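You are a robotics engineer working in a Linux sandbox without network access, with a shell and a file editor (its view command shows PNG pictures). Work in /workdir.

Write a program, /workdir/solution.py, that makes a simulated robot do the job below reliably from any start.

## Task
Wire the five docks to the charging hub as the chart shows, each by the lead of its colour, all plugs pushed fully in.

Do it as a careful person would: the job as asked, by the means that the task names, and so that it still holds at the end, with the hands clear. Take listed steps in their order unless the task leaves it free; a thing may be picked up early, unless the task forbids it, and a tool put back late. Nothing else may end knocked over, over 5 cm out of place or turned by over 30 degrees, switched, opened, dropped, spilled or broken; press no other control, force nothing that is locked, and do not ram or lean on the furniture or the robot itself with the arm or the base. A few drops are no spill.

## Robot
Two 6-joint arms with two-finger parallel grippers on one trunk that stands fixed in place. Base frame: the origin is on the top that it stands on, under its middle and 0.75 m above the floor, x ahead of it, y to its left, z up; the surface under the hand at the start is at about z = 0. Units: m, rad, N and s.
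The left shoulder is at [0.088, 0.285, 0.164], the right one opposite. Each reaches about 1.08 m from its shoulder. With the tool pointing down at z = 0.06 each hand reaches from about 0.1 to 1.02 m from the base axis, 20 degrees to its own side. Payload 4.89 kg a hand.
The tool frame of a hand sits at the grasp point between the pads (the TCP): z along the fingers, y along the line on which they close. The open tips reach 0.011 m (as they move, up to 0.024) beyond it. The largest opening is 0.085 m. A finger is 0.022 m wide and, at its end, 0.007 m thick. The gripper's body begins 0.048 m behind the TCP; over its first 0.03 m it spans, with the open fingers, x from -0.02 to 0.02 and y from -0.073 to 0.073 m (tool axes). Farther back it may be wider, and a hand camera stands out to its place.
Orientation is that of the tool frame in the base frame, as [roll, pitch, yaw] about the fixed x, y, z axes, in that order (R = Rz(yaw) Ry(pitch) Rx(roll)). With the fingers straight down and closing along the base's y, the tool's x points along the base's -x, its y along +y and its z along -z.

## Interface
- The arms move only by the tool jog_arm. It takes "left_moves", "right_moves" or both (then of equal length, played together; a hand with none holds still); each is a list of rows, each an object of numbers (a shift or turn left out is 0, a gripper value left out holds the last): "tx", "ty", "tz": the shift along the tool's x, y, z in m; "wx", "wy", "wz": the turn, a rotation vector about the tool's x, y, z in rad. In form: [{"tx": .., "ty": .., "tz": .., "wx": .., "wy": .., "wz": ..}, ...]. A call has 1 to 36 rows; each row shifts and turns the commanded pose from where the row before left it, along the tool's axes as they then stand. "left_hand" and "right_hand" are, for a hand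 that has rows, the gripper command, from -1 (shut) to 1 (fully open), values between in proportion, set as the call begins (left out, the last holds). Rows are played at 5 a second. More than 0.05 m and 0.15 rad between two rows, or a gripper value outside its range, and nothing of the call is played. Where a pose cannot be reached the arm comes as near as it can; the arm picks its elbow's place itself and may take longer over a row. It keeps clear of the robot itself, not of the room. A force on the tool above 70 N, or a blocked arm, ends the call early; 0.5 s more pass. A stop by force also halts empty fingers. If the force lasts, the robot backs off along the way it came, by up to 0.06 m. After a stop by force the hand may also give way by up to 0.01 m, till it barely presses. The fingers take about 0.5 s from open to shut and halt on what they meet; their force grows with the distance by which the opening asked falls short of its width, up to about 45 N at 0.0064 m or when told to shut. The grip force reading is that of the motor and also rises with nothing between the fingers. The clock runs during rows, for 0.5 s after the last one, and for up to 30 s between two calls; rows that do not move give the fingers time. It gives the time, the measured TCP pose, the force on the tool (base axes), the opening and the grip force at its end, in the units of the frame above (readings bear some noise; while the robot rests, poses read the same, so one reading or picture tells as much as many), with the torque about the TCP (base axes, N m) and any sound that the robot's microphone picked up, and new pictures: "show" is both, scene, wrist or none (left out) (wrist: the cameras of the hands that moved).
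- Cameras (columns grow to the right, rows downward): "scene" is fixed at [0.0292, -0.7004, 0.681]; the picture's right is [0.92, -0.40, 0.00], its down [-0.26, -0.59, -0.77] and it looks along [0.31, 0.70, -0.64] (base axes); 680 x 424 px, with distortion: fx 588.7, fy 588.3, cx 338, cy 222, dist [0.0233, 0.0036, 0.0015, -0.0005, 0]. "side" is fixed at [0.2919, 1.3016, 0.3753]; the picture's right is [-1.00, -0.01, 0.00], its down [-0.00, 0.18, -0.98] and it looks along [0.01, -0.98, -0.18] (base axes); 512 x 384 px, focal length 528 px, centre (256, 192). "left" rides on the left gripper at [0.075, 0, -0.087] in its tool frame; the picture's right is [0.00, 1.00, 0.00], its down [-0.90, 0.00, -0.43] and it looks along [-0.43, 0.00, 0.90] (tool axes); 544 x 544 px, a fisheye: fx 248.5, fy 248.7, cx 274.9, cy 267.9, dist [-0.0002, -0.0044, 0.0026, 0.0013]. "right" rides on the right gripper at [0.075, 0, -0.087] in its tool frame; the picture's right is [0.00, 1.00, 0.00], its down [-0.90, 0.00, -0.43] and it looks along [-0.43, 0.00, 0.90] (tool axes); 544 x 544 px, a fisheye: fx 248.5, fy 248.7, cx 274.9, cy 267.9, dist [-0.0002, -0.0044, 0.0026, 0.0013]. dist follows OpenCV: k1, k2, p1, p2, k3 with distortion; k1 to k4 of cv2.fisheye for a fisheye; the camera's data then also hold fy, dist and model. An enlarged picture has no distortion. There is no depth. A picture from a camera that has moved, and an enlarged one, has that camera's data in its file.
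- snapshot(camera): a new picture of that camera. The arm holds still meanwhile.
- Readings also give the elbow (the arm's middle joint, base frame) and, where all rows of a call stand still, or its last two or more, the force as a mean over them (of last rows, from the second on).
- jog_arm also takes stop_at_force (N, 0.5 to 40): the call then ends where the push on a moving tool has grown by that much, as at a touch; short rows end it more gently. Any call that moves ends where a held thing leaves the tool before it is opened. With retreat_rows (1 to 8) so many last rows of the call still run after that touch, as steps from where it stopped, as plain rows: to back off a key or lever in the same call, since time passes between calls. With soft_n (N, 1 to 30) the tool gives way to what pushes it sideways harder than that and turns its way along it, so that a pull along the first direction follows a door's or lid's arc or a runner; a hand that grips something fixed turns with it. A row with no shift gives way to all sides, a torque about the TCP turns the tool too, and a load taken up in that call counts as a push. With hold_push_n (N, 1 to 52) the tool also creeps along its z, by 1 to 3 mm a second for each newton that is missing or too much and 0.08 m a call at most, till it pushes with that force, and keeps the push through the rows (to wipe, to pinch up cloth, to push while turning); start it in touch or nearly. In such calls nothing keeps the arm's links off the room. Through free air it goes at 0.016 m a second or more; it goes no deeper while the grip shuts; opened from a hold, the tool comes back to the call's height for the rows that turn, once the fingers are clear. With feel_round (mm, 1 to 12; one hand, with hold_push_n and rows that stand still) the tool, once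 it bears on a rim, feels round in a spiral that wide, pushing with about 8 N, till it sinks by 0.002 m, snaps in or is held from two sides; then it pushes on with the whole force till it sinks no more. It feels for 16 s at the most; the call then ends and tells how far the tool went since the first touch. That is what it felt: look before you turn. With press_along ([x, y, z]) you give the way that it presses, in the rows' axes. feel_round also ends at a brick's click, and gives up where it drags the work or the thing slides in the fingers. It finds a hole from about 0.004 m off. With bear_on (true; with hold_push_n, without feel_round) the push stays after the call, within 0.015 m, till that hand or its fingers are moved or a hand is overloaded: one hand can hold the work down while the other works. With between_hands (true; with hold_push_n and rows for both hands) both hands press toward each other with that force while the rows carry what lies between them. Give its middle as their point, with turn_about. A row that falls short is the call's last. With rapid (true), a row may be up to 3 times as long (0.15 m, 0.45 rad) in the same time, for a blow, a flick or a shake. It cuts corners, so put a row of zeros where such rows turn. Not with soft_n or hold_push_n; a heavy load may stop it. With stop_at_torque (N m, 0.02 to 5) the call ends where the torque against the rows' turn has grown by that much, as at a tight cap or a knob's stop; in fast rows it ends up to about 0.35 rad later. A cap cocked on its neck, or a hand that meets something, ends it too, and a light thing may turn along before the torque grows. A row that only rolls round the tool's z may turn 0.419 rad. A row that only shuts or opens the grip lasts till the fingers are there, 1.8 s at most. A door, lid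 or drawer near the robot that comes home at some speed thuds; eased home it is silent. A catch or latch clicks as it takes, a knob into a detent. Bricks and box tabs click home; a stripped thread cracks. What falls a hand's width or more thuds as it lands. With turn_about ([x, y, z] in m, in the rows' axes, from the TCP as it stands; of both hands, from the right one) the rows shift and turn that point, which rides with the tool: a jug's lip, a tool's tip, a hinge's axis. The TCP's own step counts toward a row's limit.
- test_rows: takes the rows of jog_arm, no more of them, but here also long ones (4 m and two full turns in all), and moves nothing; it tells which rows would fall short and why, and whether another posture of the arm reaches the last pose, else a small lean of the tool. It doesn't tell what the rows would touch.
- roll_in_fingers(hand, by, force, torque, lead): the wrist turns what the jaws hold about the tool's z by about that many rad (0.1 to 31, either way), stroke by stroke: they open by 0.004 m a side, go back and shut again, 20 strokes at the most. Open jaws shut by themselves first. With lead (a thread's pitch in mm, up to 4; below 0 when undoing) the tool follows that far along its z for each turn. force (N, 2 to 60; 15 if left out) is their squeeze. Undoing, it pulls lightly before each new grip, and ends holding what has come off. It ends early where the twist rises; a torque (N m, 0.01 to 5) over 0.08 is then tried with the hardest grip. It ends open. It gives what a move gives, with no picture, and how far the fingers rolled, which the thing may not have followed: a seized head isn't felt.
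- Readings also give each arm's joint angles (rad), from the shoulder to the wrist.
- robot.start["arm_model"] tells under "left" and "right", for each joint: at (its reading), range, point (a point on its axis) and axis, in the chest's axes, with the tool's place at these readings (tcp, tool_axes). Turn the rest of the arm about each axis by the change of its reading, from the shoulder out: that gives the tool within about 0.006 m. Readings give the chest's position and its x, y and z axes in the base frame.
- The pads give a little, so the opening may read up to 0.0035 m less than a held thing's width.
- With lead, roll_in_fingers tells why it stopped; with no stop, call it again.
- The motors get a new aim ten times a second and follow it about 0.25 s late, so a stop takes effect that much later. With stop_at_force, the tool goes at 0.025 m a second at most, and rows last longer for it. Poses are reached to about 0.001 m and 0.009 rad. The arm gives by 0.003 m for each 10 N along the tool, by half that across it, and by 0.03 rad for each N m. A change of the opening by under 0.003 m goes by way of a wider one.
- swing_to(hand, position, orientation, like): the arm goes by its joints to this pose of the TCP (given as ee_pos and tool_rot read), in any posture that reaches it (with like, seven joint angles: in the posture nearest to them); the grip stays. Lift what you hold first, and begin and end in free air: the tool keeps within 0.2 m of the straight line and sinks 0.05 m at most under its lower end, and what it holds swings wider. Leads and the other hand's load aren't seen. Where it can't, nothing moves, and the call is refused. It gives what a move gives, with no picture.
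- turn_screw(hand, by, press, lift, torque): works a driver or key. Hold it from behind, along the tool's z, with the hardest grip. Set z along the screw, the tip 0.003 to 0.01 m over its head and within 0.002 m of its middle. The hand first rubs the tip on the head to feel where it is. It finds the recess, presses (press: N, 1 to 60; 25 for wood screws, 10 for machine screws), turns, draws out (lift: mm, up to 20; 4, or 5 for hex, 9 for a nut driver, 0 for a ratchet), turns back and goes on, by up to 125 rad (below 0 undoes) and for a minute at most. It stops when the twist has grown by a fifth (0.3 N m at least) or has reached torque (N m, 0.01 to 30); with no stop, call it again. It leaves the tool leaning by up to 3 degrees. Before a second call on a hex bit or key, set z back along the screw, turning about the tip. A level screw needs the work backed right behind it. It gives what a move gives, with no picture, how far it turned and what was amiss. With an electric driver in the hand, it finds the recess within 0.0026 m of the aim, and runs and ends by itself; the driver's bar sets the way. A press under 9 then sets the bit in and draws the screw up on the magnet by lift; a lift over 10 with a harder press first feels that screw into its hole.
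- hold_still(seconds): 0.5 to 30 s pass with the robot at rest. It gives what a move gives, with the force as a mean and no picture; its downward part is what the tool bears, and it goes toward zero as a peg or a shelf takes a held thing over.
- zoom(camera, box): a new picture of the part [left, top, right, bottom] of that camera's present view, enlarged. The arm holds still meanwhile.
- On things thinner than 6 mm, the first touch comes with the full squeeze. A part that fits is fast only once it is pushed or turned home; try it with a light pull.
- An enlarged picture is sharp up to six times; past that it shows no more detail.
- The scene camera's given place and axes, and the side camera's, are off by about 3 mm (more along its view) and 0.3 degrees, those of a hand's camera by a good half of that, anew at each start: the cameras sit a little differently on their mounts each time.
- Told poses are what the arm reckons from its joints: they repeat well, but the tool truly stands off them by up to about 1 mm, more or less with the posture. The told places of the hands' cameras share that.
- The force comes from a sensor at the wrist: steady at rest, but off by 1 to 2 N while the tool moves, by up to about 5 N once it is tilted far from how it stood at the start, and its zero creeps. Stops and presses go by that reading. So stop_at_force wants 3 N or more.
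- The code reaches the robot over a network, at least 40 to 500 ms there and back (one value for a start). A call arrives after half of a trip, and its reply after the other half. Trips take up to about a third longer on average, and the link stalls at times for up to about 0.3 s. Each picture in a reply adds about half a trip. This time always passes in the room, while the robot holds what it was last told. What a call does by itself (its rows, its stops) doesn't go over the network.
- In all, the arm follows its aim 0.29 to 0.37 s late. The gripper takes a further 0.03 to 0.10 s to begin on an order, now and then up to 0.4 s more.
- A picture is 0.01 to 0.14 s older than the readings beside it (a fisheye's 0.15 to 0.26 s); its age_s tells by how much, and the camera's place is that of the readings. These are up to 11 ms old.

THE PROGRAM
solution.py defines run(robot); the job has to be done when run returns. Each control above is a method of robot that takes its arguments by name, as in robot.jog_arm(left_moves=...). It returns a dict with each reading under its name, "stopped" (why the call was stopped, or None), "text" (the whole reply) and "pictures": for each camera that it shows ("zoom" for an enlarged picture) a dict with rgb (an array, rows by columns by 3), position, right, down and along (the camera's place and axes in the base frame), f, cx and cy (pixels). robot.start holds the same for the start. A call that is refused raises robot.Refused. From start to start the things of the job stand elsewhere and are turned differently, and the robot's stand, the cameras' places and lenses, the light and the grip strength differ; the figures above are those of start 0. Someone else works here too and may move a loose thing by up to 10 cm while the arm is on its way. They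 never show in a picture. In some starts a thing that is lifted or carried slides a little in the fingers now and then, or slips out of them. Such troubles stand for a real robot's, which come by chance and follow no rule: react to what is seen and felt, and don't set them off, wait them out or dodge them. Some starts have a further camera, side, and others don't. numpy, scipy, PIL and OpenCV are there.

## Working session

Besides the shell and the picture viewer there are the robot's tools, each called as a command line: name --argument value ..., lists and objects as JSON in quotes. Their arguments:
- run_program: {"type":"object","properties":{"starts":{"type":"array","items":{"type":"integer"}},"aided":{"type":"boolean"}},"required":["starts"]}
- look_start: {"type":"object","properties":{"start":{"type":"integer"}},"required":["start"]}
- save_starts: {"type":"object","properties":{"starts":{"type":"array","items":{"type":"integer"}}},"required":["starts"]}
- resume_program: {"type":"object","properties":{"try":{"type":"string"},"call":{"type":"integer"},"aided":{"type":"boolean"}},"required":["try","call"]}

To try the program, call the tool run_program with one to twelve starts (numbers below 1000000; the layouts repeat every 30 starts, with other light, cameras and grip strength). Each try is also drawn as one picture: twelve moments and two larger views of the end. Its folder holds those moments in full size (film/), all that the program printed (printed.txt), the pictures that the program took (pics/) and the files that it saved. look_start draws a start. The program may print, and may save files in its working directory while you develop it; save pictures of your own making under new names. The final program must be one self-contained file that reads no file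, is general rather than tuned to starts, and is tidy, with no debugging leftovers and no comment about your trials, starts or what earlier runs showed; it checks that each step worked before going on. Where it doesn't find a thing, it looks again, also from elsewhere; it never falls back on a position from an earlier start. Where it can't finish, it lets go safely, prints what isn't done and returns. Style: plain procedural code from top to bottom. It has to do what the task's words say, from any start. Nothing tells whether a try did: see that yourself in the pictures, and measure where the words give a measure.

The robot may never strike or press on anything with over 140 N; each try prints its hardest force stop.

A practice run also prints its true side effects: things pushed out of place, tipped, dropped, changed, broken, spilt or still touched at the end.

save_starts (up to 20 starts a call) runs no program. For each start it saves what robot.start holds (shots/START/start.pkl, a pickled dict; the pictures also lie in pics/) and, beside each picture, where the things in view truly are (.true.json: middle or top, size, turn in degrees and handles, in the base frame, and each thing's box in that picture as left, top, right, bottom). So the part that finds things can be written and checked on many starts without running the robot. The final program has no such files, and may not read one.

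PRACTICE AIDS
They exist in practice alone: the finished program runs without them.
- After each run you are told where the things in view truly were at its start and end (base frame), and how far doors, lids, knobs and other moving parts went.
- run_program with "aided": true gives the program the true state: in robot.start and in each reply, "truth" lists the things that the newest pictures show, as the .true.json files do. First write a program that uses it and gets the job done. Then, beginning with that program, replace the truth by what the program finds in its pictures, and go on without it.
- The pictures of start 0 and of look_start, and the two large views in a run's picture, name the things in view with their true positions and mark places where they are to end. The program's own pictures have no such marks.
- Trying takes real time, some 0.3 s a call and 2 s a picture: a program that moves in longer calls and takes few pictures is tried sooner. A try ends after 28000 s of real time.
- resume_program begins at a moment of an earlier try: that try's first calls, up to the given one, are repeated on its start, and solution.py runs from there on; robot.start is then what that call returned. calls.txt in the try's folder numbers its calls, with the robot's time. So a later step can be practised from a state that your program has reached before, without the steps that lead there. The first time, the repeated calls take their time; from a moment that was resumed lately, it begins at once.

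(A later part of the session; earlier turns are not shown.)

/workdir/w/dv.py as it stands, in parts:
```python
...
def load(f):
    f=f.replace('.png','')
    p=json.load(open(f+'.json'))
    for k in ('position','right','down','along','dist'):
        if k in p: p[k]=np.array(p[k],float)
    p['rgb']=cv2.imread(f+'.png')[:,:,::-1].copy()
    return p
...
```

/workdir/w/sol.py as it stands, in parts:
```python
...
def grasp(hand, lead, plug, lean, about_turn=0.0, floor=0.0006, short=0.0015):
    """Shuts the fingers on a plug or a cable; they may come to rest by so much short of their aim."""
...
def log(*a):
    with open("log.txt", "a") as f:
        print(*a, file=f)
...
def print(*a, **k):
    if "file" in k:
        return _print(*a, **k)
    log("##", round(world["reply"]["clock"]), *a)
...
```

```bash
cd /workdir; sed -n '/## 474 green hub/,/## 581 green/p' runs/012_start31/log.txt | grep -v "pic[0-9]" | sed 's/ \+/ /g' | cut -c1-150 | head -48; grep -n "pop" runs/012_start*/log.txt | cut -c1-250; python3 - <<'E'
import pickle
s=pickle.load(open('shots/0/start.pkl','rb'))
print(s['arm_model']['right']['range'], s['arm_model']['left']['range'])
E
```

```text
## 474 green hub wide pic 87 [ 0.174 -0.303] [ -3. -7. 103.] low 0 views 2 mis 0.07 true slope 0 err [0. 1.3 1.2]
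 [263] t=480.4 left n=23 [0.4158 0.56 0.3621] [ -0.3 -0.4 -179.7] F=[-0.3, -0.8, 0.3] w=0.0852 
 [264] t=485.1 right n=20 [ 0.1726 -0.3007 0.0705] [ -0.3 35.9 -76.5] F=[-1.5, 0.4, 4.2] w=0.0852 
 [265] t=486.5 right n=2 [ 0.1726 -0.3007 0.0705] [ -0.3 35.9 -76.5] F=[-1.5, 0.6, 4.3] w=0.0424 {'right_hand': -0.0117647058823529} 
 [267] t=488.0 right n=3 [ 0.1729 -0.3001 0.0502] [ 0.3 36.2 -76.3] F=[-1.7, 0.7, 3.0] w=0.0283 {'right_hand': -0.3411764705882353} 
 [268] t=489.9 right n=3 [ 0.1728 -0.3007 0.0299] [ 0.2 36.2 -75.8] F=[-1.1, 1.4, 3.9] w=0.0283 {'stop_at_force': 6} 
 [269] t=491.1 right n=2 [ 0.1729 -0.3007 0.0298] [ -0.4 36. -75.5] F=[-1.7, 0.2, 4.2] w=0.0168 {'right_hand': -1.0} 
## inhand pic 89 right err [-1.3 -0.1 -1.1] tilt 90 thought 97 w 0.0168
 [271] t=495.4 right n=13 [ 0.2369 -0.1389 0.0467] [ 0.7 43.1 -60.5] F=[-0.9, 0.7, 4.3] w=0.0168 
 [272] t=497.1 right n=3 [ 0.238 -0.1397 0.0288] [ -0.3 43.1 -59.8] F=[-1.1, 0.5, 5.5] w=0.0168 {'stop_at_force': 4} ["stopped in row 2 (right hand): 
 [273] t=498.3 right n=2 [ 0.238 -0.1397 0.0288] [ -0.3 43.1 -59.9] F=[-1.2, -0.3, 4.3] w=0.0279 {'right_hand': -0.34588235294117653} 
 [274] t=500.4 right n=7 [ 0.2257 -0.1193 0.1397] [ -0.3 43.1 -59.8] F=[-1.5, 0.2, 4.8] w=0.0279 
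## move_plug True 1.1 s to 500.4
 [275] t=505.3 right n=21 [ 0.3058 -0.1002 0.2881] [ 0.3 5.7 -179.9] F=[-0.6, 1.1, 1.1] w=0.0279 
 [276] t=507.1 right n=2 [ 0.3058 -0.1002 0.288 ] [ 0.3 5.7 -179.9] F=[-0.3, 1.4, 0.7] w=0.0852 {'right_hand': 1.0} 
 [279] t=510.0 right n=6 [ 0.1787 -0.0242 0.1981] [ -0.2 -18.9 179.8] F=[0.8, 0.3, 1.4] w=0.0852 
## 510 green hub wide pic 92 [ 0.247 -0.148] [ 1. 0. 79.] low 0 views 2 mis 0.02 true slope 0 err [-0.2 0.5 -0.4]
 [281] t=514.9 right n=16 [ 0.2446 -0.1592 0.0658] [ -0. -0. -101.4] F=[0.1, 1.4, 0.5] w=0.0852 
 [282] t=516.2 right n=2 [ 0.2446 -0.1592 0.0658] [ -0. -0. -101.4] F=[-0.1, 1.5, 0.5] w=0.0416 {'right_hand': -0.0117647058823529} 
 [284] t=517.6 right n=3 [ 0.2438 -0.1588 0.0446] [ -0. -0.1 -101.4] F=[-0.5, 1.0, 1.7] w=0.0276 {'right_hand': -0.3411764705882353} 
 [285] t=519.5 right n=3 [ 0.245 -0.1586 0.0252] [ 0. -0.1 -100.9] F=[0.2, 0.9, 1.3] w=0.0276 {'stop_at_force': 6} 
 [286] t=520.7 right n=2 [ 0.245 -0.1586 0.0252] [ 0. -0.1 -100.9] F=[0.4, 0.9, 1.2] w=0.0172 {'right_hand': -1.0} 
## inhand pic 94 right err [ 0.6 -0.4 0.4] tilt 89 thought 90 w 0.0172
 [288] t=526.0 right n=21 [ 0.1869 -0.1267 0.0454] [ -0.2 -0. -45. ] F=[0.1, 1.1, 1.4] w=0.0172 
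 [289] t=527.8 right n=3 [ 0.1879 -0.1275 0.0249] [ -0.2 -0. -45. ] F=[0.2, 1.0, 1.7] w=0.0168 {'stop_at_force': 4} ["stopped in row 3 (right hand): t
 [290] t=533.7 right n=2 [ 0.1878 -0.1275 0.0249] [ -0.2 -0. -45. ] F=[0.2, 1.2, 0.9] w=0.0279 {'right_hand': -0.34588235294117653} 
 [291] t=535.8 right n=7 [ 0.1881 -0.1277 0.1399] [ -0.2 -0. -45. ] F=[-0.1, 0.5, 0.3] w=0.0279 
## move_plug True 0.5 s to 535.8
 [292] t=540.9 right n=22 [ 0.2852 -0.0829 0.2876] [ 0.1 5.7 179.9] F=[-0.2, 1.4, 0.9] w=0.0279 
 [293] t=542.3 right n=2 [ 0.2852 -0.0829 0.2875] [ 0.1 5.7 179.9] F=[-0.1, 1.3, 0.5] w=0.0852 {'right_hand': 1.0} 
 [296] t=545.0 right n=6 [ 0.1358 -0.1271 0.2534] [ 0. -9.9 179.9] F=[0.4, 1.4, 1.8] w=0.0852 
## 545 green hub wide pic 97 [ 0.192 -0.123] [-0. -0. 86.] low 0 views 2 mis 0.01 true slope 0 err [-0.2 0.7 -0.4]
 [298] t=550.0 right n=17 [ 0.1902 -0.1339 0.0653] [ -0.1 -0.2 -93.5] F=[-0.3, 1.0, 0.8] w=0.0852 
 [299] t=551.3 right n=2 [ 0.1901 -0.1339 0.0653] [ -0.1 -0.2 -93.5] F=[-0.4, 1.1, 0.9] w=0.0416 {'right_hand': -0.0117647058823529} 
 [301] t=552.8 right n=3 [ 0.1905 -0.1334 0.0453] [ -0.2 0.3 -94. ] F=[0.5, 1.3, 1.0] w=0.0276 {'right_hand': -0.3411764705882353} 
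 [302] t=554.6 right n=3 [ 0.1913 -0.1341 0.0254] [ -0.1 -0.2 -94. ] F=[-0.2, 1.5, 0.8] w=0.0276 {'stop_at_force': 6} 
 [303] t=555.9 right n=2 [ 0.1912 -0.1341 0.0253] [ 0.4 -0.1 -94. ] F=[0.2, 1.1, 1.0] w=0.0168 {'right_hand': -1.0} 
## inhand pic 99 right err [-0.5 0.2 0.4] tilt 90 thought 90 w 0.0168
 [305] t=561.7 right n=23 [ 0.1294 -0.1255 0.0451] [ 0.1 0.1 -29.9] F=[-0.8, 1.7, 1.2] w=0.0172 
 [306] t=563.5 right n=3 [ 0.1296 -0.1253 0.0254] [ 0.1 0.1 -29.9] F=[-0.4, 0.5, 2.2] w=0.0172 {'stop_at_force': 4} ["stopped in row 3 (right hand): t
 [307] t=569.3 right n=2 [ 0.1296 -0.1254 0.0253] [ 0.1 0.1 -29.9] F=[-0.1, 0.9, 1.0] w=0.0279 {'right_hand': -0.3364705882352942} 
 [308] t=571.4 right n=7 [ 0.1304 -0.1254 0.1402] [ 0.1 0.1 -29.9] F=[-0.7, 1.0, 0.4] w=0.0279 ['heard: thud']
## move_plug True 0.7 s to 571.4
 [309] t=576.7 right n=23 [ 0.2859 -0.0828 0.2871] [ -0. 5.6 -180. ] F=[-0.3, 1.0, 0.8] w=0.0279 
 [310] t=578.1 right n=2 [ 0.2859 -0.0828 0.287 ] [ -0. 5.6 -180. ] F=[-0.3, 1.3, 0.2] w=0.0852 {'right_hand': 1.0} 
 [313] t=581.1 right n=7 [ 0.1174 -0.0863 0.1826] [ -0.1 -8.7 179.8] F=[0.7, 1.1, 1.0] w=0.0852 
## 581 green hub wide pic 102 [ 0.142 -0.103] [ 5. -1. 74.] low 0 views 2 mis 0.01 true slope 0 err [-0.4 -0.3 0.3]
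runs/012_start34/log.txt:263:  [231] t=461.3 left n=10 [0.2874 0.0651 0.2853] [   0.1    6.  -180. ] F=[0.1, 0.4, -0.1] w=0.0212  ['heard: pop, thud']
[[-2.96706, 2.96706], [-1.65806, 1.95477], [0.0, 0.0], [0.03491, 2.86234], [-1.15192, 4.76475], [-2.96706, 2.96706], [-3.05433, 3.05433]] [[-2.96706, 2.96706], [-1.65806, 1.95477], [0.0, 0.0], [0.03491, 2.86234], [-1.15192, 4.76475], [-2.96706, 2.96706], [-3.05433, 3.05433]]
```

View /workdir/start0/pics/000_side.png

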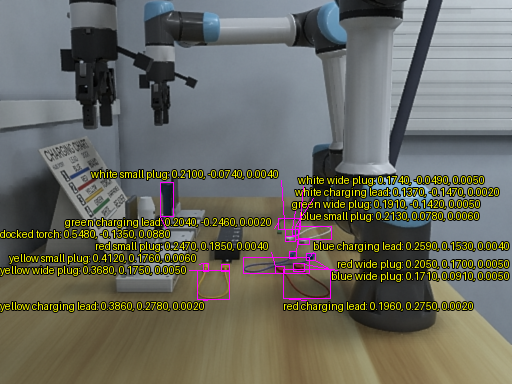

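```bash
cd /workdir/w; cat > t12.py <<'E'
import re,sys,glob,numpy as np
def nums(s): return [float(x) for x in re.findall(r'-?\d+\.?\d*',s)]
W=lambda a:(a+180)%360-180
for f in sorted(glob.glob(f'/workdir/runs/{sys.argv[1]}_start*/log.txt')):
    L=open(f).read().splitlines(); prev=None; grasp=None; rel=None; moved=False
    for l in L:
        m=re.match(r'## \d+ (\w+) (hub|dock) (\w+) pic \d+ \[(.*?)\] \[(.*?)\]',l)
        if m:
            cur=(m[1],m[2],m[3],np.array(nums(m[4])),nums(m[5]))
            if prev and moved and prev[:3]==cur[:3] and grasp and rel:
                h0=prev[4][2]; hr=h0+W(rel[5]-grasp[5]); d=cur[3]-prev[3]
                src=prev[3]-0.13*np.array([np.cos(np.radians(h0)),np.sin(np.radians(h0))])
                o=cur[3]-src; b=np.degrees(np.arctan2(o[1],o[0]))
                print(f[-10:-8],cur[0][:3],cur[1][:3],cur[2][:4],f"h0 {h0:5.0f} moved {np.linalg.norm(d):.2f} reach {np.linalg.norm(o):.2f} bearing {W(b-h0):5.0f} release {W(hr-h0):5.0f} got {W(cur[4][2]-h0):5.0f} roll {prev[4][0]:.0f}->{cur[4][0]:.0f} hroll {rel[3]:.0f}")
            prev=cur; moved=False; grasp=rel=None
        if 'move_plug True' in l: moved=True
        m=re.match(r'\s+\[\d+\] t=\S+ \w+ n=2 \[(.*?)\] \[(.*?)\].*_hand\': (\S+)\}',l)
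        if m:
            if float(m[3])==-1: grasp=nums(m[1])+nums(m[2])
            elif grasp and not rel: rel=nums(m[1])+nums(m[2])
E
python3 t12.py 012; sed -n '/## 413 blue dock/,/## 468/p' ../runs/012_start34/log.txt | tail -12 | sed 's/ \+/ /g' | cut -c1-170
```

```text
31 blu hub wide h0   -73 moved 0.10 reach 0.23 bearing     5 release    -2 got     9 roll -3->1 hroll 0
31 blu doc roun h0   111 moved 0.24 reach 0.15 bearing   115 release   129 got   146 roll 0->0 hroll -0
31 red doc flat h0   168 moved 0.04 reach 0.14 bearing   -19 release   -18 got    -9 roll 4->4 hroll 0
31 gre hub wide h0   103 moved 0.17 reach 0.29 bearing   -22 release    16 got   -24 roll -3->1 hroll -0
31 gre hub wide h0    79 moved 0.06 reach 0.16 bearing    22 release    56 got     7 roll 1->-0 hroll -0
31 gre hub wide h0    86 moved 0.05 reach 0.16 bearing    19 release    64 got   -12 roll -0->5 hroll 0
31 gre hub wide h0    74 moved 0.20 reach 0.33 bearing     3 release    16 got    16 roll 5->2 hroll -0
31 gre doc flat h0   161 moved 0.07 reach 0.17 bearing    22 release    19 got    27 roll 3->5 hroll -0
31 whi hub wide h0    97 moved 0.03 reach 0.16 bearing    -3 release    23 got     1 roll -1->0 hroll -0
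31 whi hub wide h0    98 moved 0.05 reach 0.18 bearing     4 release    22 got    -6 roll 0->-0 hroll 0
31 whi hub wide h0    92 moved 0.04 reach 0.14 bearing    15 release    43 got     3 roll -0->-0 hroll -0
31 whi hub wide h0    95 moved 0.04 reach 0.16 bearing     7 release    40 got     4 roll -0->2 hroll -0
31 whi hub wide h0    99 moved 0.03 reach 0.16 bearing     7 release    36 got     4 roll 2->6 hroll -0
31 whi hub wide h0   103 moved 0.04 reach 0.14 bearing    15 release    47 got    12 roll 6->-31 hroll -0
31 whi hub wide h0   101 moved 0.04 reach 0.14 bearing    17 release    49 got    20 roll 9->15 hroll -0
31 whi hub wide h0   121 moved 0.06 reach 0.16 bearing   -21 release    14 got   -17 roll 15->7 hroll 0
34 yel hub wide h0   -78 moved 0.04 reach 0.13 bearing   -17 release   -27 got   -22 roll -1->3 hroll -0
34 yel doc roun h0   162 moved 0.05 reach 0.16 bearing    15 release   -26 got   -23 roll 0->0 hroll 0
34 blu hub wide h0   -67 moved 0.15 reach 0.28 bearing    -4 release   -23 got     8 roll -1->-2 hroll -0
34 blu hub wide h0   -59 moved 0.07 reach 0.20 bearing   -12 release   -16 got     1 roll -2->-0 hroll -0
34 red hub wide h0  -136 moved 0.04 reach 0.13 bearing    18 release     0 got    10 roll -1->1 hroll 0
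34 red hub wide h0  -126 moved 0.06 reach 0.13 bearing   -28 release   -39 got   -39 roll 1->-6 hroll 0
34 red doc flat h0   149 moved 0.16 reach 0.17 bearing    59 release    61 got    51 roll 0->-0 hroll 0
34 red doc flat h0  -160 moved 0.06 reach 0.16 bearing   -21 release   -35 got   -34 roll -0->4 hroll -0
34 red doc flat h0  -130 moved 0.09 reach 0.16 bearing   -36 release   -35 got   -36 roll -5->-2 hroll -0
34 gre hub wide h0    77 moved 0.16 reach 0.29 bearing     0 release    13 got   -22 roll 4->3 hroll 0
34 gre hub wide h0    55 moved 0.06 reach 0.16 bearing    23 release    50 got    16 roll 3->2 hroll -0
34 gre hub wide h0    71 moved 0.06 reach 0.14 bearing   -27 release     4 got   -20 roll 2->2 hroll 0
34 gre hub wide h0    51 moved 0.08 reach 0.18 bearing    19 release    40 got    22 roll 2->3 hroll 0
34 gre doc flat h0   166 moved 0.07 reach 0.14 bearing   -32 release   -61 got   -32 roll -0->3 hroll -0
34 whi hub wide h0    87 moved 0.06 reach 0.18 bearing    14 release    47 got    16 roll 3->4 hroll -0
34 whi hub wide h0   103 moved 0.03 reach 0.16 bearing     5 release    31 got    -1 roll 4->7 hroll 0
34 whi hub wide h0   102 moved 0.05 reach 0.13 bearing    21 release    48 got    13 roll 7->-30 hroll -0
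37 yel hub wide h0   -87 moved 0.06 reach 0.13 bearing   -26 release   -33 got   -30 roll -1->1 hroll -0
37 yel doc roun h0    82 moved 0.16 reach 0.14 bearing    71 release     8 got     9 roll 0->0 hroll 0
37 whi hub wide h0    90 moved 0.06 reach 0.16 bearing   -22 release    15 got    14 roll -3->-1 hroll -0
37 whi hub wide h0   -82 moved 0.04 reach 0.17 bearing    -5 release    -8 got   -11 roll 1->-2 hroll 0
37 blu hub wide h0   -61 moved 0.10 reach 0.22 bearing   -15 release   -44 got   -14 roll -5->-7 hroll 0
37 blu hub wide h0   -75 moved 0.10 reach 0.20 bearing   -23 release   -45 got   -21 roll -7->2 hroll 0
37 blu hub wide h0   -96 moved 0.04 reach 0.13 bearing    18 release   -11 got    16 roll 2->-10 hroll 0
45 yel hub wide h0   -97 moved 0.09 reach 0.05 bearing    27 release   -23 got   -15 roll -2->0 hroll 0
45 yel doc roun h0  -117 moved 0.03 reach 0.10 bearing     5 release    87 got    45 roll 0->0 hroll -0
45 yel doc roun h0   -72 moved 0.05 reach 0.13 bearing   -20 release    -4 got   -14 roll 0->0 hroll 0
45 blu hub wide h0   -84 moved 0.20 reach 0.17 bearing    83 release   114 got   102 roll 1->7 hroll 0
45 red hub wide h0  -105 moved 0.16 reach 0.17 bearing    61 release   105 got    78 roll 3->-5 hroll 0
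45 red hub wide h0   -27 moved 0.13 reach 0.22 bearing    30 release    58 got    42 roll -5->2 hroll 0
45 gre hub wide h0   105 moved 0.24 reach 0.37 bearing   -14 release   -30 got   -35 roll 3->1 hroll -0
54 red hub wide h0  -109 moved 0.04 reach 0.15 bearing    17 release   -26 got    -6 roll 0->133 hroll -0
54 red hub wide h0  -122 moved 0.07 reach 0.17 bearing   -22 release   -42 got   -38 roll -0->-3 hroll -0
54 gre hub wide h0    98 moved 0.09 reach 0.21 bearing   -13 release    22 got    21 roll 2->-1 hroll 0
54 gre doc flat h0   170 moved 0.08 reach 0.19 bearing    18 release    10 got    11 roll 3->-4 hroll -0
54 whi hub wide h0   -43 moved 0.07 reach 0.13 bearing   -32 release   -49 got   -31 roll 68->-92 hroll 46
54 whi hub wide h0   -74 moved 0.03 reach 0.13 bearing   -15 release     0 got     2 roll -92->81 hroll -48
56 blu hub wide h0  -106 moved 0.22 reach 0.34 bearing    15 release    30 got    42 roll -2->-2 hroll -0
56 red hub wide h0    94 moved 0.07 reach 0.19 bearing   -15 release   -11 got   -11 roll 90->92 hroll -46
56 red hub wide h0    83 moved 0.07 reach 0.18 bearing    17 release     6 got    31 roll 92->2 hroll -46
 [228] t=454.7 left n=3 [0.4166 0.1345 0.0597] [ -0.2 -37.3 -179.2] F=[0.5, -0.8, 1.4] w=0.0108 {'hold_push_n': 16, 'feel_round': 4} ['the left tool went since the first 
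## 455 round left extra -0.2 depth 10.3 ['snap'] off [-0.6212 -0.28 ]
 [229] t=456.2 left n=2 [0.4167 0.1345 0.0597] [ -0.2 -37.3 -179.2] F=[0.3, -0.6, 0.5] w=0.0216 {'left_hand': -0.48705882352941177} 
 [230] t=458.4 left n=6 [0.3958 0.1343 0.1396] [ -0.3 -37.3 -179.2] F=[0.8, -0.8, -2.1] w=0.0212 
 [231] t=461.3 left n=10 [0.2874 0.0651 0.2853] [ 0.1 6. -180. ] F=[0.1, 0.4, -0.1] w=0.0212 ['heard: pop, thud']
 [232] t=463.0 left n=2 [0.2876 0.0651 0.285 ] [ 0.1 6. -180. ] F=[0.2, 0.1, -0.3] w=0.0853 {'left_hand': 1.0} 
 [233] pic78 snapshot {'camera': 'left'}
 [234] pic79 zoom {'camera': 'left', 'box': [249, 61, 339, 151]}
 [235] pic80 zoom {'camera': 'left', 'box': [230, 41, 320, 131]}
 [236] t=468.0 left n=9 [ 0.1076 -0.0185 0.1836] [ 0.2 -12.1 -134.9] F=[0.2, -0.1, 0.1] w=0.0853 
 [237] pic81 zoom {'camera': 'left', 'box': [305, 176, 395, 266]}
## 468 red hub wide pic 81 [0.075 0.055] [ 0. 0. -52.] low 0 views 1 mis 0.03 true slope 0 err [-0.9 0.6 -0.5]
```

```bash
cd /workdir && wc -l src/*.py && cat src/10_head.py src/20_geom.py src/30_move.py
```

```text
   46 src/10_head.py
  194 src/20_geom.py
   87 src/30_move.py
   84 src/40_cam.py
  125 src/50_station.py
   90 src/55_chart.py
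  237 src/60_plugs.py
   93 src/65_survey.py
   91 src/68_find.py
  351 src/70_handle.py
   19 src/80_init.py
   24 src/90_run.py
 1441 total
"""Wires five docks to a charging hub as the chart shows.

The sockets face upward and the plugs lie flat, so each plug is taken with the hand leaning over
its cable, swung tip-down and felt into its socket. A plug that cannot be taken like that is first
laid down elsewhere.

A pose is [x, y, z, roll, tilt, yaw]. Yaw is the heading of the hand's camera side, tilt leans the
fingers toward that side, and roll = tilt = 0 has them straight down.
"""
from itertools import islice, product

import cv2
import numpy as np
from scipy import ndimage
from scipy.optimize import least_squares, linear_sum_assignment
from scipy.spatial.transform import Rotation

UP = np.array([0.0, 0.0, 1.0])
SIDE = {"left": 1, "right": -1}
OTHER = {"left": "right", "right": "left"}

# Sizes of the parts.
DECK = 0.030
PORT_PITCH = 0.040
BODY = 0.025
PLUGS = {
    "wide": {"width": 0.017, "thick": 0.009, "corner": 0.0015, "tip": 0.009},
    "flat": {"width": 0.013, "thick": 0.008, "corner": 0.0015, "tip": 0.006},
    "round": {"width": 0.011, "thick": 0.011, "corner": 0.0055, "tip": 0.010},
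    "cable": {"width": 0.004, "thick": 0.004, "corner": 0.002, "tip": 0.0},
}
TETHER = 0.30

FINGER_REACH = 0.0235
FINGER_PLAY = 0.011
GRASP_TILT = np.radians(55)
CRUISE = 0.14
HANG = 0.42

world = {}


class Trouble(Exception):
    """A step did not work; the caller looks again."""


# ---------------------------------------------------------------- geometry and clearance

def unit(v):
    return np.asarray(v, float) / np.linalg.norm(v)


def heading(yaw):
    return np.array([np.cos(yaw), np.sin(yaw), 0.0])


def yaw_of(way):
    return np.arctan2(way[1], way[0])


def wrap(angle):
    return (angle + np.pi) % (2 * np.pi) - np.pi


def make_pose(place, tilt, yaw, roll=0.0):
    return np.array([*place, roll, tilt, yaw], float)


def axes_of(pose):
    return Rotation.from_euler("xyz", [np.pi + pose[3], -pose[4], pose[5]]).as_matrix()


def measured(hand):
    roll, pitch, yaw = world["reply"][hand + "_tool_rot"]
    return make_pose(world["reply"][hand + "_ee_pos"], -pitch, yaw, wrap(roll - np.pi))


def beads(start, end, radius, count):
    """A row of spheres [x, y, z, radius] that stands for a link."""
    share = np.linspace(0, 1, count)[:, None]
    return np.c_[(1 - share) * start + share * end, np.full(count, radius)]


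HAND_BEADS = np.vstack([
    beads([0, 0, -0.115], [0, 0, -0.29], 0.042, 7),
    beads([0, -0.045, -0.055], [0, 0.045, -0.055], 0.022, 4),
    beads([0, -0.03, -0.09], [0, 0.03, -0.09], 0.025, 3),
    beads([0.04, 0, -0.122], [0.068, 0, -0.105], 0.008, 3),
    beads([-0.045, -0.01, -0.094], [-0.045, 0.01, -0.094], 0.014, 2),
    [[0.08, 0, -0.098, 0.021]],
])
FINGER_BEADS = np.vstack([beads([0, y, -0.025], [0, y, 0.011], 0.012, 3) for y in (-0.018, 0.018)])
POST_BEADS = np.vstack([
    beads([0, 0, 0.1], [-0.15, 0, 0.75], 0.022, 22),
    beads([-0.04, 0, 0.09], [0.06, 0, 0.09], 0.032, 5),
    [[0, 0, 0.02, 0.052]],
])


def arm_shape(hand, pose):
    """The last joint's angle and the arm's spheres at this pose, or None if it is out of range."""
    side, shoulder, axes = SIDE[hand], world["shoulder"][hand], axes_of(pose)
    wrist = pose[:3] - 0.242 * axes[:, 2]
    out = wrist - shoulder
    if np.hypot(out[0], out[1]) < 0.17:
        return None
    ahead = heading(np.arctan2(out[1], out[0]) + side * np.arcsin(0.134 / np.hypot(out[0], out[1])))
    inward = side * np.array([ahead[1], -ahead[0], 0.0])
    if abs(inward @ axes[:, 2]) > 0.95:
        return None
    link = side * unit(np.cross(inward, axes[:, 2]))
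    knuckle = wrist - 0.1 * link - 0.134 * inward
    span = np.linalg.norm(knuckle - shoulder)
    if not 0.135 < span < 0.795:
        return None
    lift = (np.arctan2((knuckle - shoulder) @ ahead, knuckle[2] - shoulder[2])
            - np.arccos((0.425 ** 2 + span ** 2 - 0.392 ** 2) / (2 * 0.425 * span)))
    elbow = shoulder + 0.425 * (ahead * np.sin(lift) + UP * np.cos(lift))
    return {
        "twist": -side * np.arctan2(link @ axes[:, 1], -link @ axes[:, 0]),
        "fingers": np.c_[pose[:3] + FINGER_BEADS[:, :3] @ axes.T, FINGER_BEADS[:, 3]],
        "hand": np.c_[pose[:3] + HAND_BEADS[:, :3] @ axes.T, HAND_BEADS[:, 3]],
        "wrist": np.vstack([beads(knuckle - 0.02 * inward, knuckle + 0.134 * inward, 0.047, 4),
                            beads(wrist - 0.12 * link, wrist, 0.045, 4)]),
        "forearm": beads(elbow, knuckle, 0.045, 9),
        "upper": np.vstack([beads(shoulder + 0.138 * inward, elbow + 0.138 * inward, 0.057, 9),
                            beads(shoulder, shoulder + 0.15 * inward, 0.065, 4),
                            beads(shoulder * [1, 1, 0], shoulder, 0.07, 4),
                            beads(elbow, elbow + 0.15 * inward, 0.062, 3)]),
    }


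def bead_gap(some, others):
    apart = np.linalg.norm(some[:, None, :3] - others[None, :, :3], axis=2)
    return (apart - some[:, None, 3] - others[None, :, 3]).min()


def to_station(points):
    """Base coordinates to the hub's: origin under its middle port, x toward the docks."""
    return (np.asarray(points) - world["origin"]) @ world["axes"]


def from_station(points):
    return np.asarray(points) @ world["axes"].T + world["origin"]


def box_gap(spheres, boxes):
    local = to_station(spheres[:, :3])[:, None]
    outside = np.maximum(np.maximum(boxes[None, :, 0] - local, local - boxes[None, :, 1]), 0)
    return (np.linalg.norm(outside, axis=2) - spheres[:, None, 3]).min()


def clearance(hand, pose, at_socket=False, idle=None):
    """How far the arm stays from all that it must not touch, and the last joint's angle.

    At a socket the hand may come close to the seated plugs and their cables.
    """
    shape = arm_shape(hand, pose)
    if shape is None or abs(shape["twist"]) > 2.98:
        return -1.0, 0.0
    front = np.vstack([shape["fingers"], shape["hand"], shape["wrist"]])
    moving = np.vstack([front, shape["forearm"]])
    bulky = np.vstack([shape["hand"][:7], shape["wrist"]])
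    gaps = [bead_gap(front, shape["upper"]) - 0.025,
            bead_gap(shape["hand"][7:], shape["forearm"]) - 0.01,
            bead_gap(moving, POST_BEADS) - 0.008,
            (bulky[:, 2] - bulky[:, 3]).min() - 0.01,
            (shape["hand"][:, 2] - shape["hand"][:, 3]).min() - 0.005]
    if idle is not None:
        gaps.append(bead_gap(moving, idle) - 0.03)
    if world["held"] and world["held"]["hand"] == hand and world["held"]["anchor"] is not None:
        gaps.append(world["held"]["slack"] - np.linalg.norm(pose[:3] - world["held"]["anchor"]))
    if at_socket:
        gaps.append(box_gap(moving[len(FINGER_BEADS):], world["fixtures"]))
    else:
        gaps.append(box_gap(moving, np.array([*world["fixtures"], *world["wiring"]])))
    return min(gaps), shape["twist"]


def idle_beads(hand, pose=None):
    shape = arm_shape(hand, measured(hand) if pose is None else pose)
    return np.vstack([shape[part] for part in ("fingers", "hand", "wrist", "forearm", "upper")])


def park_pose(hand):
    return make_pose([0.42, 0.56 * SIDE[hand], 0.36], 0.0, np.pi)


def reachable(hand, *poses, at_socket=False):
    idle = idle_beads(OTHER[hand], park_pose(OTHER[hand]))
    return all(clearance(hand, pose, at_socket, idle)[0] > 0 for pose in poses)


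def leg(start, end):
    """The change of pose on a straight leg, turning the short way round."""
    return np.r_[end[:5] - start[:5], wrap(end[5] - start[5])]


def leg_length(start, end):
    """The least number of rows for a straight leg."""
    change = leg(start, end)
    return max(np.linalg.norm(change[:3]) / 0.048, np.linalg.norm(change[3:]) / 0.125)


def path_is_clear(hand, path, at_socket=False):
    """Whether the straight legs are free; the arm may leave a tight place in which it stands."""
    idle = idle_beads(OTHER[hand])
    first, twist = clearance(hand, path[0], at_socket, idle)
    for start, end in zip(path, path[1:]):
        for pose in np.linspace(start, start + leg(start, end), int(1.5 * leg_length(start, end)) + 2)[1:]:
            gap, turned = clearance(hand, pose, at_socket, idle)
            near_start = np.linalg.norm(pose[:3] - path[0][:3]) < 0.1
            if gap < (min(first - 0.004, 0) if near_start else 0) or abs(turned - twist) > 1.5:
                return False
            twist = turned
    return True


def raised(pose, height):
    return np.r_[pose[:2], max(pose[2], height), pose[3:]]


def find_path(hand, start, goal, height, detours=True, at_socket=False):
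    """Poses from start to goal: up to at least the height, across, and down. None if there is no way."""
    short = wrap(goal[5] - start[5])
    tops = [height, *(top for top in (0.09, CRUISE, 0.26, 0.36, 0.46) if top > height)]
    stops = [None, [0.30, 0.0], [0.36, 0.18 * SIDE[hand]], [0.26, -0.12 * SIDE[hand]]]
    turns = [short, short - np.sign(short) * 2 * np.pi]
    for top, stop, turn in product(tops, stops, turns) if detours else product(tops[:3], stops[:1], turns[:1]):
        across = [raised(start, top), raised(np.r_[goal[:5], start[5] + turn], top)]
        if stop is not None:
            across[1:1] = [make_pose([*stop, pose[2]], 0.0, pose[5]) for pose in across]
        if abs(turn) > 3:
            half = len(across) // 2
            across.insert(half, (across[half - 1] + across[half]) / 2)
        if path_is_clear(hand, [start, *across]) and path_is_clear(hand, [across[-1], goal], at_socket):
            return [*across, goal]
    return None


# ---------------------------------------------------------------- moving

def call(name, **arguments):
    """Runs a control of the robot and notes its readings and sounds."""
    reply = getattr(world["robot"], name)(**arguments)
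    if "left_ee_pos" in reply:
        world["reply"] = reply
    for line in reply["text"].splitlines():
        if line.startswith("heard"):
            world["sounds"] += [sound for sound in ("snap", "pop") if sound in line]
    return reply


def row_between(start, end):
    before, after = axes_of(start), axes_of(end)
    shift = before.T @ (end[:3] - start[:3])
    turn = Rotation.from_matrix(before.T @ after).as_rotvec()
    return dict(zip(("tx", "ty", "tz", "wx", "wy", "wz"), map(float, [*shift, *turn])))


def jog(hand, rows, **options):
    reply, held = call("jog_arm", **{hand + "_moves": rows}, **options), world["held"]
    if held and reply[held["hand"] + "_grip_width"] < min(0.6 * held["width"], held["width"] - 0.002):
        held["width"] = reply[held["hand"] + "_grip_width"]
        if held["width"] < 0.001:
            world["held"] = None
        raise Trouble("the lead slipped in the fingers")
    return reply


def follow(hand, path, pace=1.0, **options):
    """Moves through the poses on straight legs. Returns why the robot stopped early, or None.

    A pace under 0.6 eases each leg in and out, so that a hanging lead stays calm.
    """
    poses = [measured(hand)]
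    for end in path:
        start = poses[-1]
        share = np.linspace(0, 1, int(np.ceil(leg_length(start, end) / pace - 1e-6)) + 1)[1:]
        if pace < 0.6 and "stop_at_force" not in options:
            share = (1 - np.cos(np.pi * share)) / 2
        poses += [start + s * leg(start, end) for s in share]
    poses += [poses[-1]] * 2
    rows = [row_between(a, b) for a, b in zip(poses, poses[1:])]
    for first in range(0, len(rows), 36):
        reply = jog(hand, rows[first:first + 36], **options)
        if reply["stopped"]:
            return reply["stopped"]
        if "out of reach" in reply["text"] and leg_length(measured(hand), poses[:first + 37][-1]) > 0.25:
            return "out of reach"
    return "the hand fell short" if leg_length(measured(hand), poses[-1]) > 0.25 else None


def shift(hand, offset, pace=1.0, **options):
    return follow(hand, [measured(hand) + np.r_[offset, 0, 0, 0]], pace, **options)


def travel(hand, goal, height=CRUISE, pace=1.0, at_socket=False):
    """Takes the hand to a pose by a free way, with the other arm parked."""
    idle = OTHER[hand]
    for mover, end, floor in ((idle, park_pose(idle), CRUISE), (hand, goal, height)):
        if leg_length(measured(mover), end) < 0.25:
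            continue
        path = find_path(mover, measured(mover), end, floor, at_socket=at_socket)
        if path is None:
            raise Trouble(f"no free way for the {mover} hand")
        stopped = follow(mover, path, pace if mover == hand else 1.0)
        if stopped:
            raise Trouble(f"the {mover} hand did not arrive: {stopped}")
    world["out"] = hand


def hands():
    """Both hands, first the one that is not parked."""
    return [world["out"], OTHER[world["out"]]]


def finger_order(opening):
    return float(np.clip(2 * opening / 0.085 - 1, -1, 1))


def set_fingers(hand, opening):
    """Opens or shuts the fingers and returns the width that they read."""
    jog(hand, [{}] * 2, **{hand + "_hand": finger_order(opening)})
    return world["reply"][hand + "_grip_width"]
```

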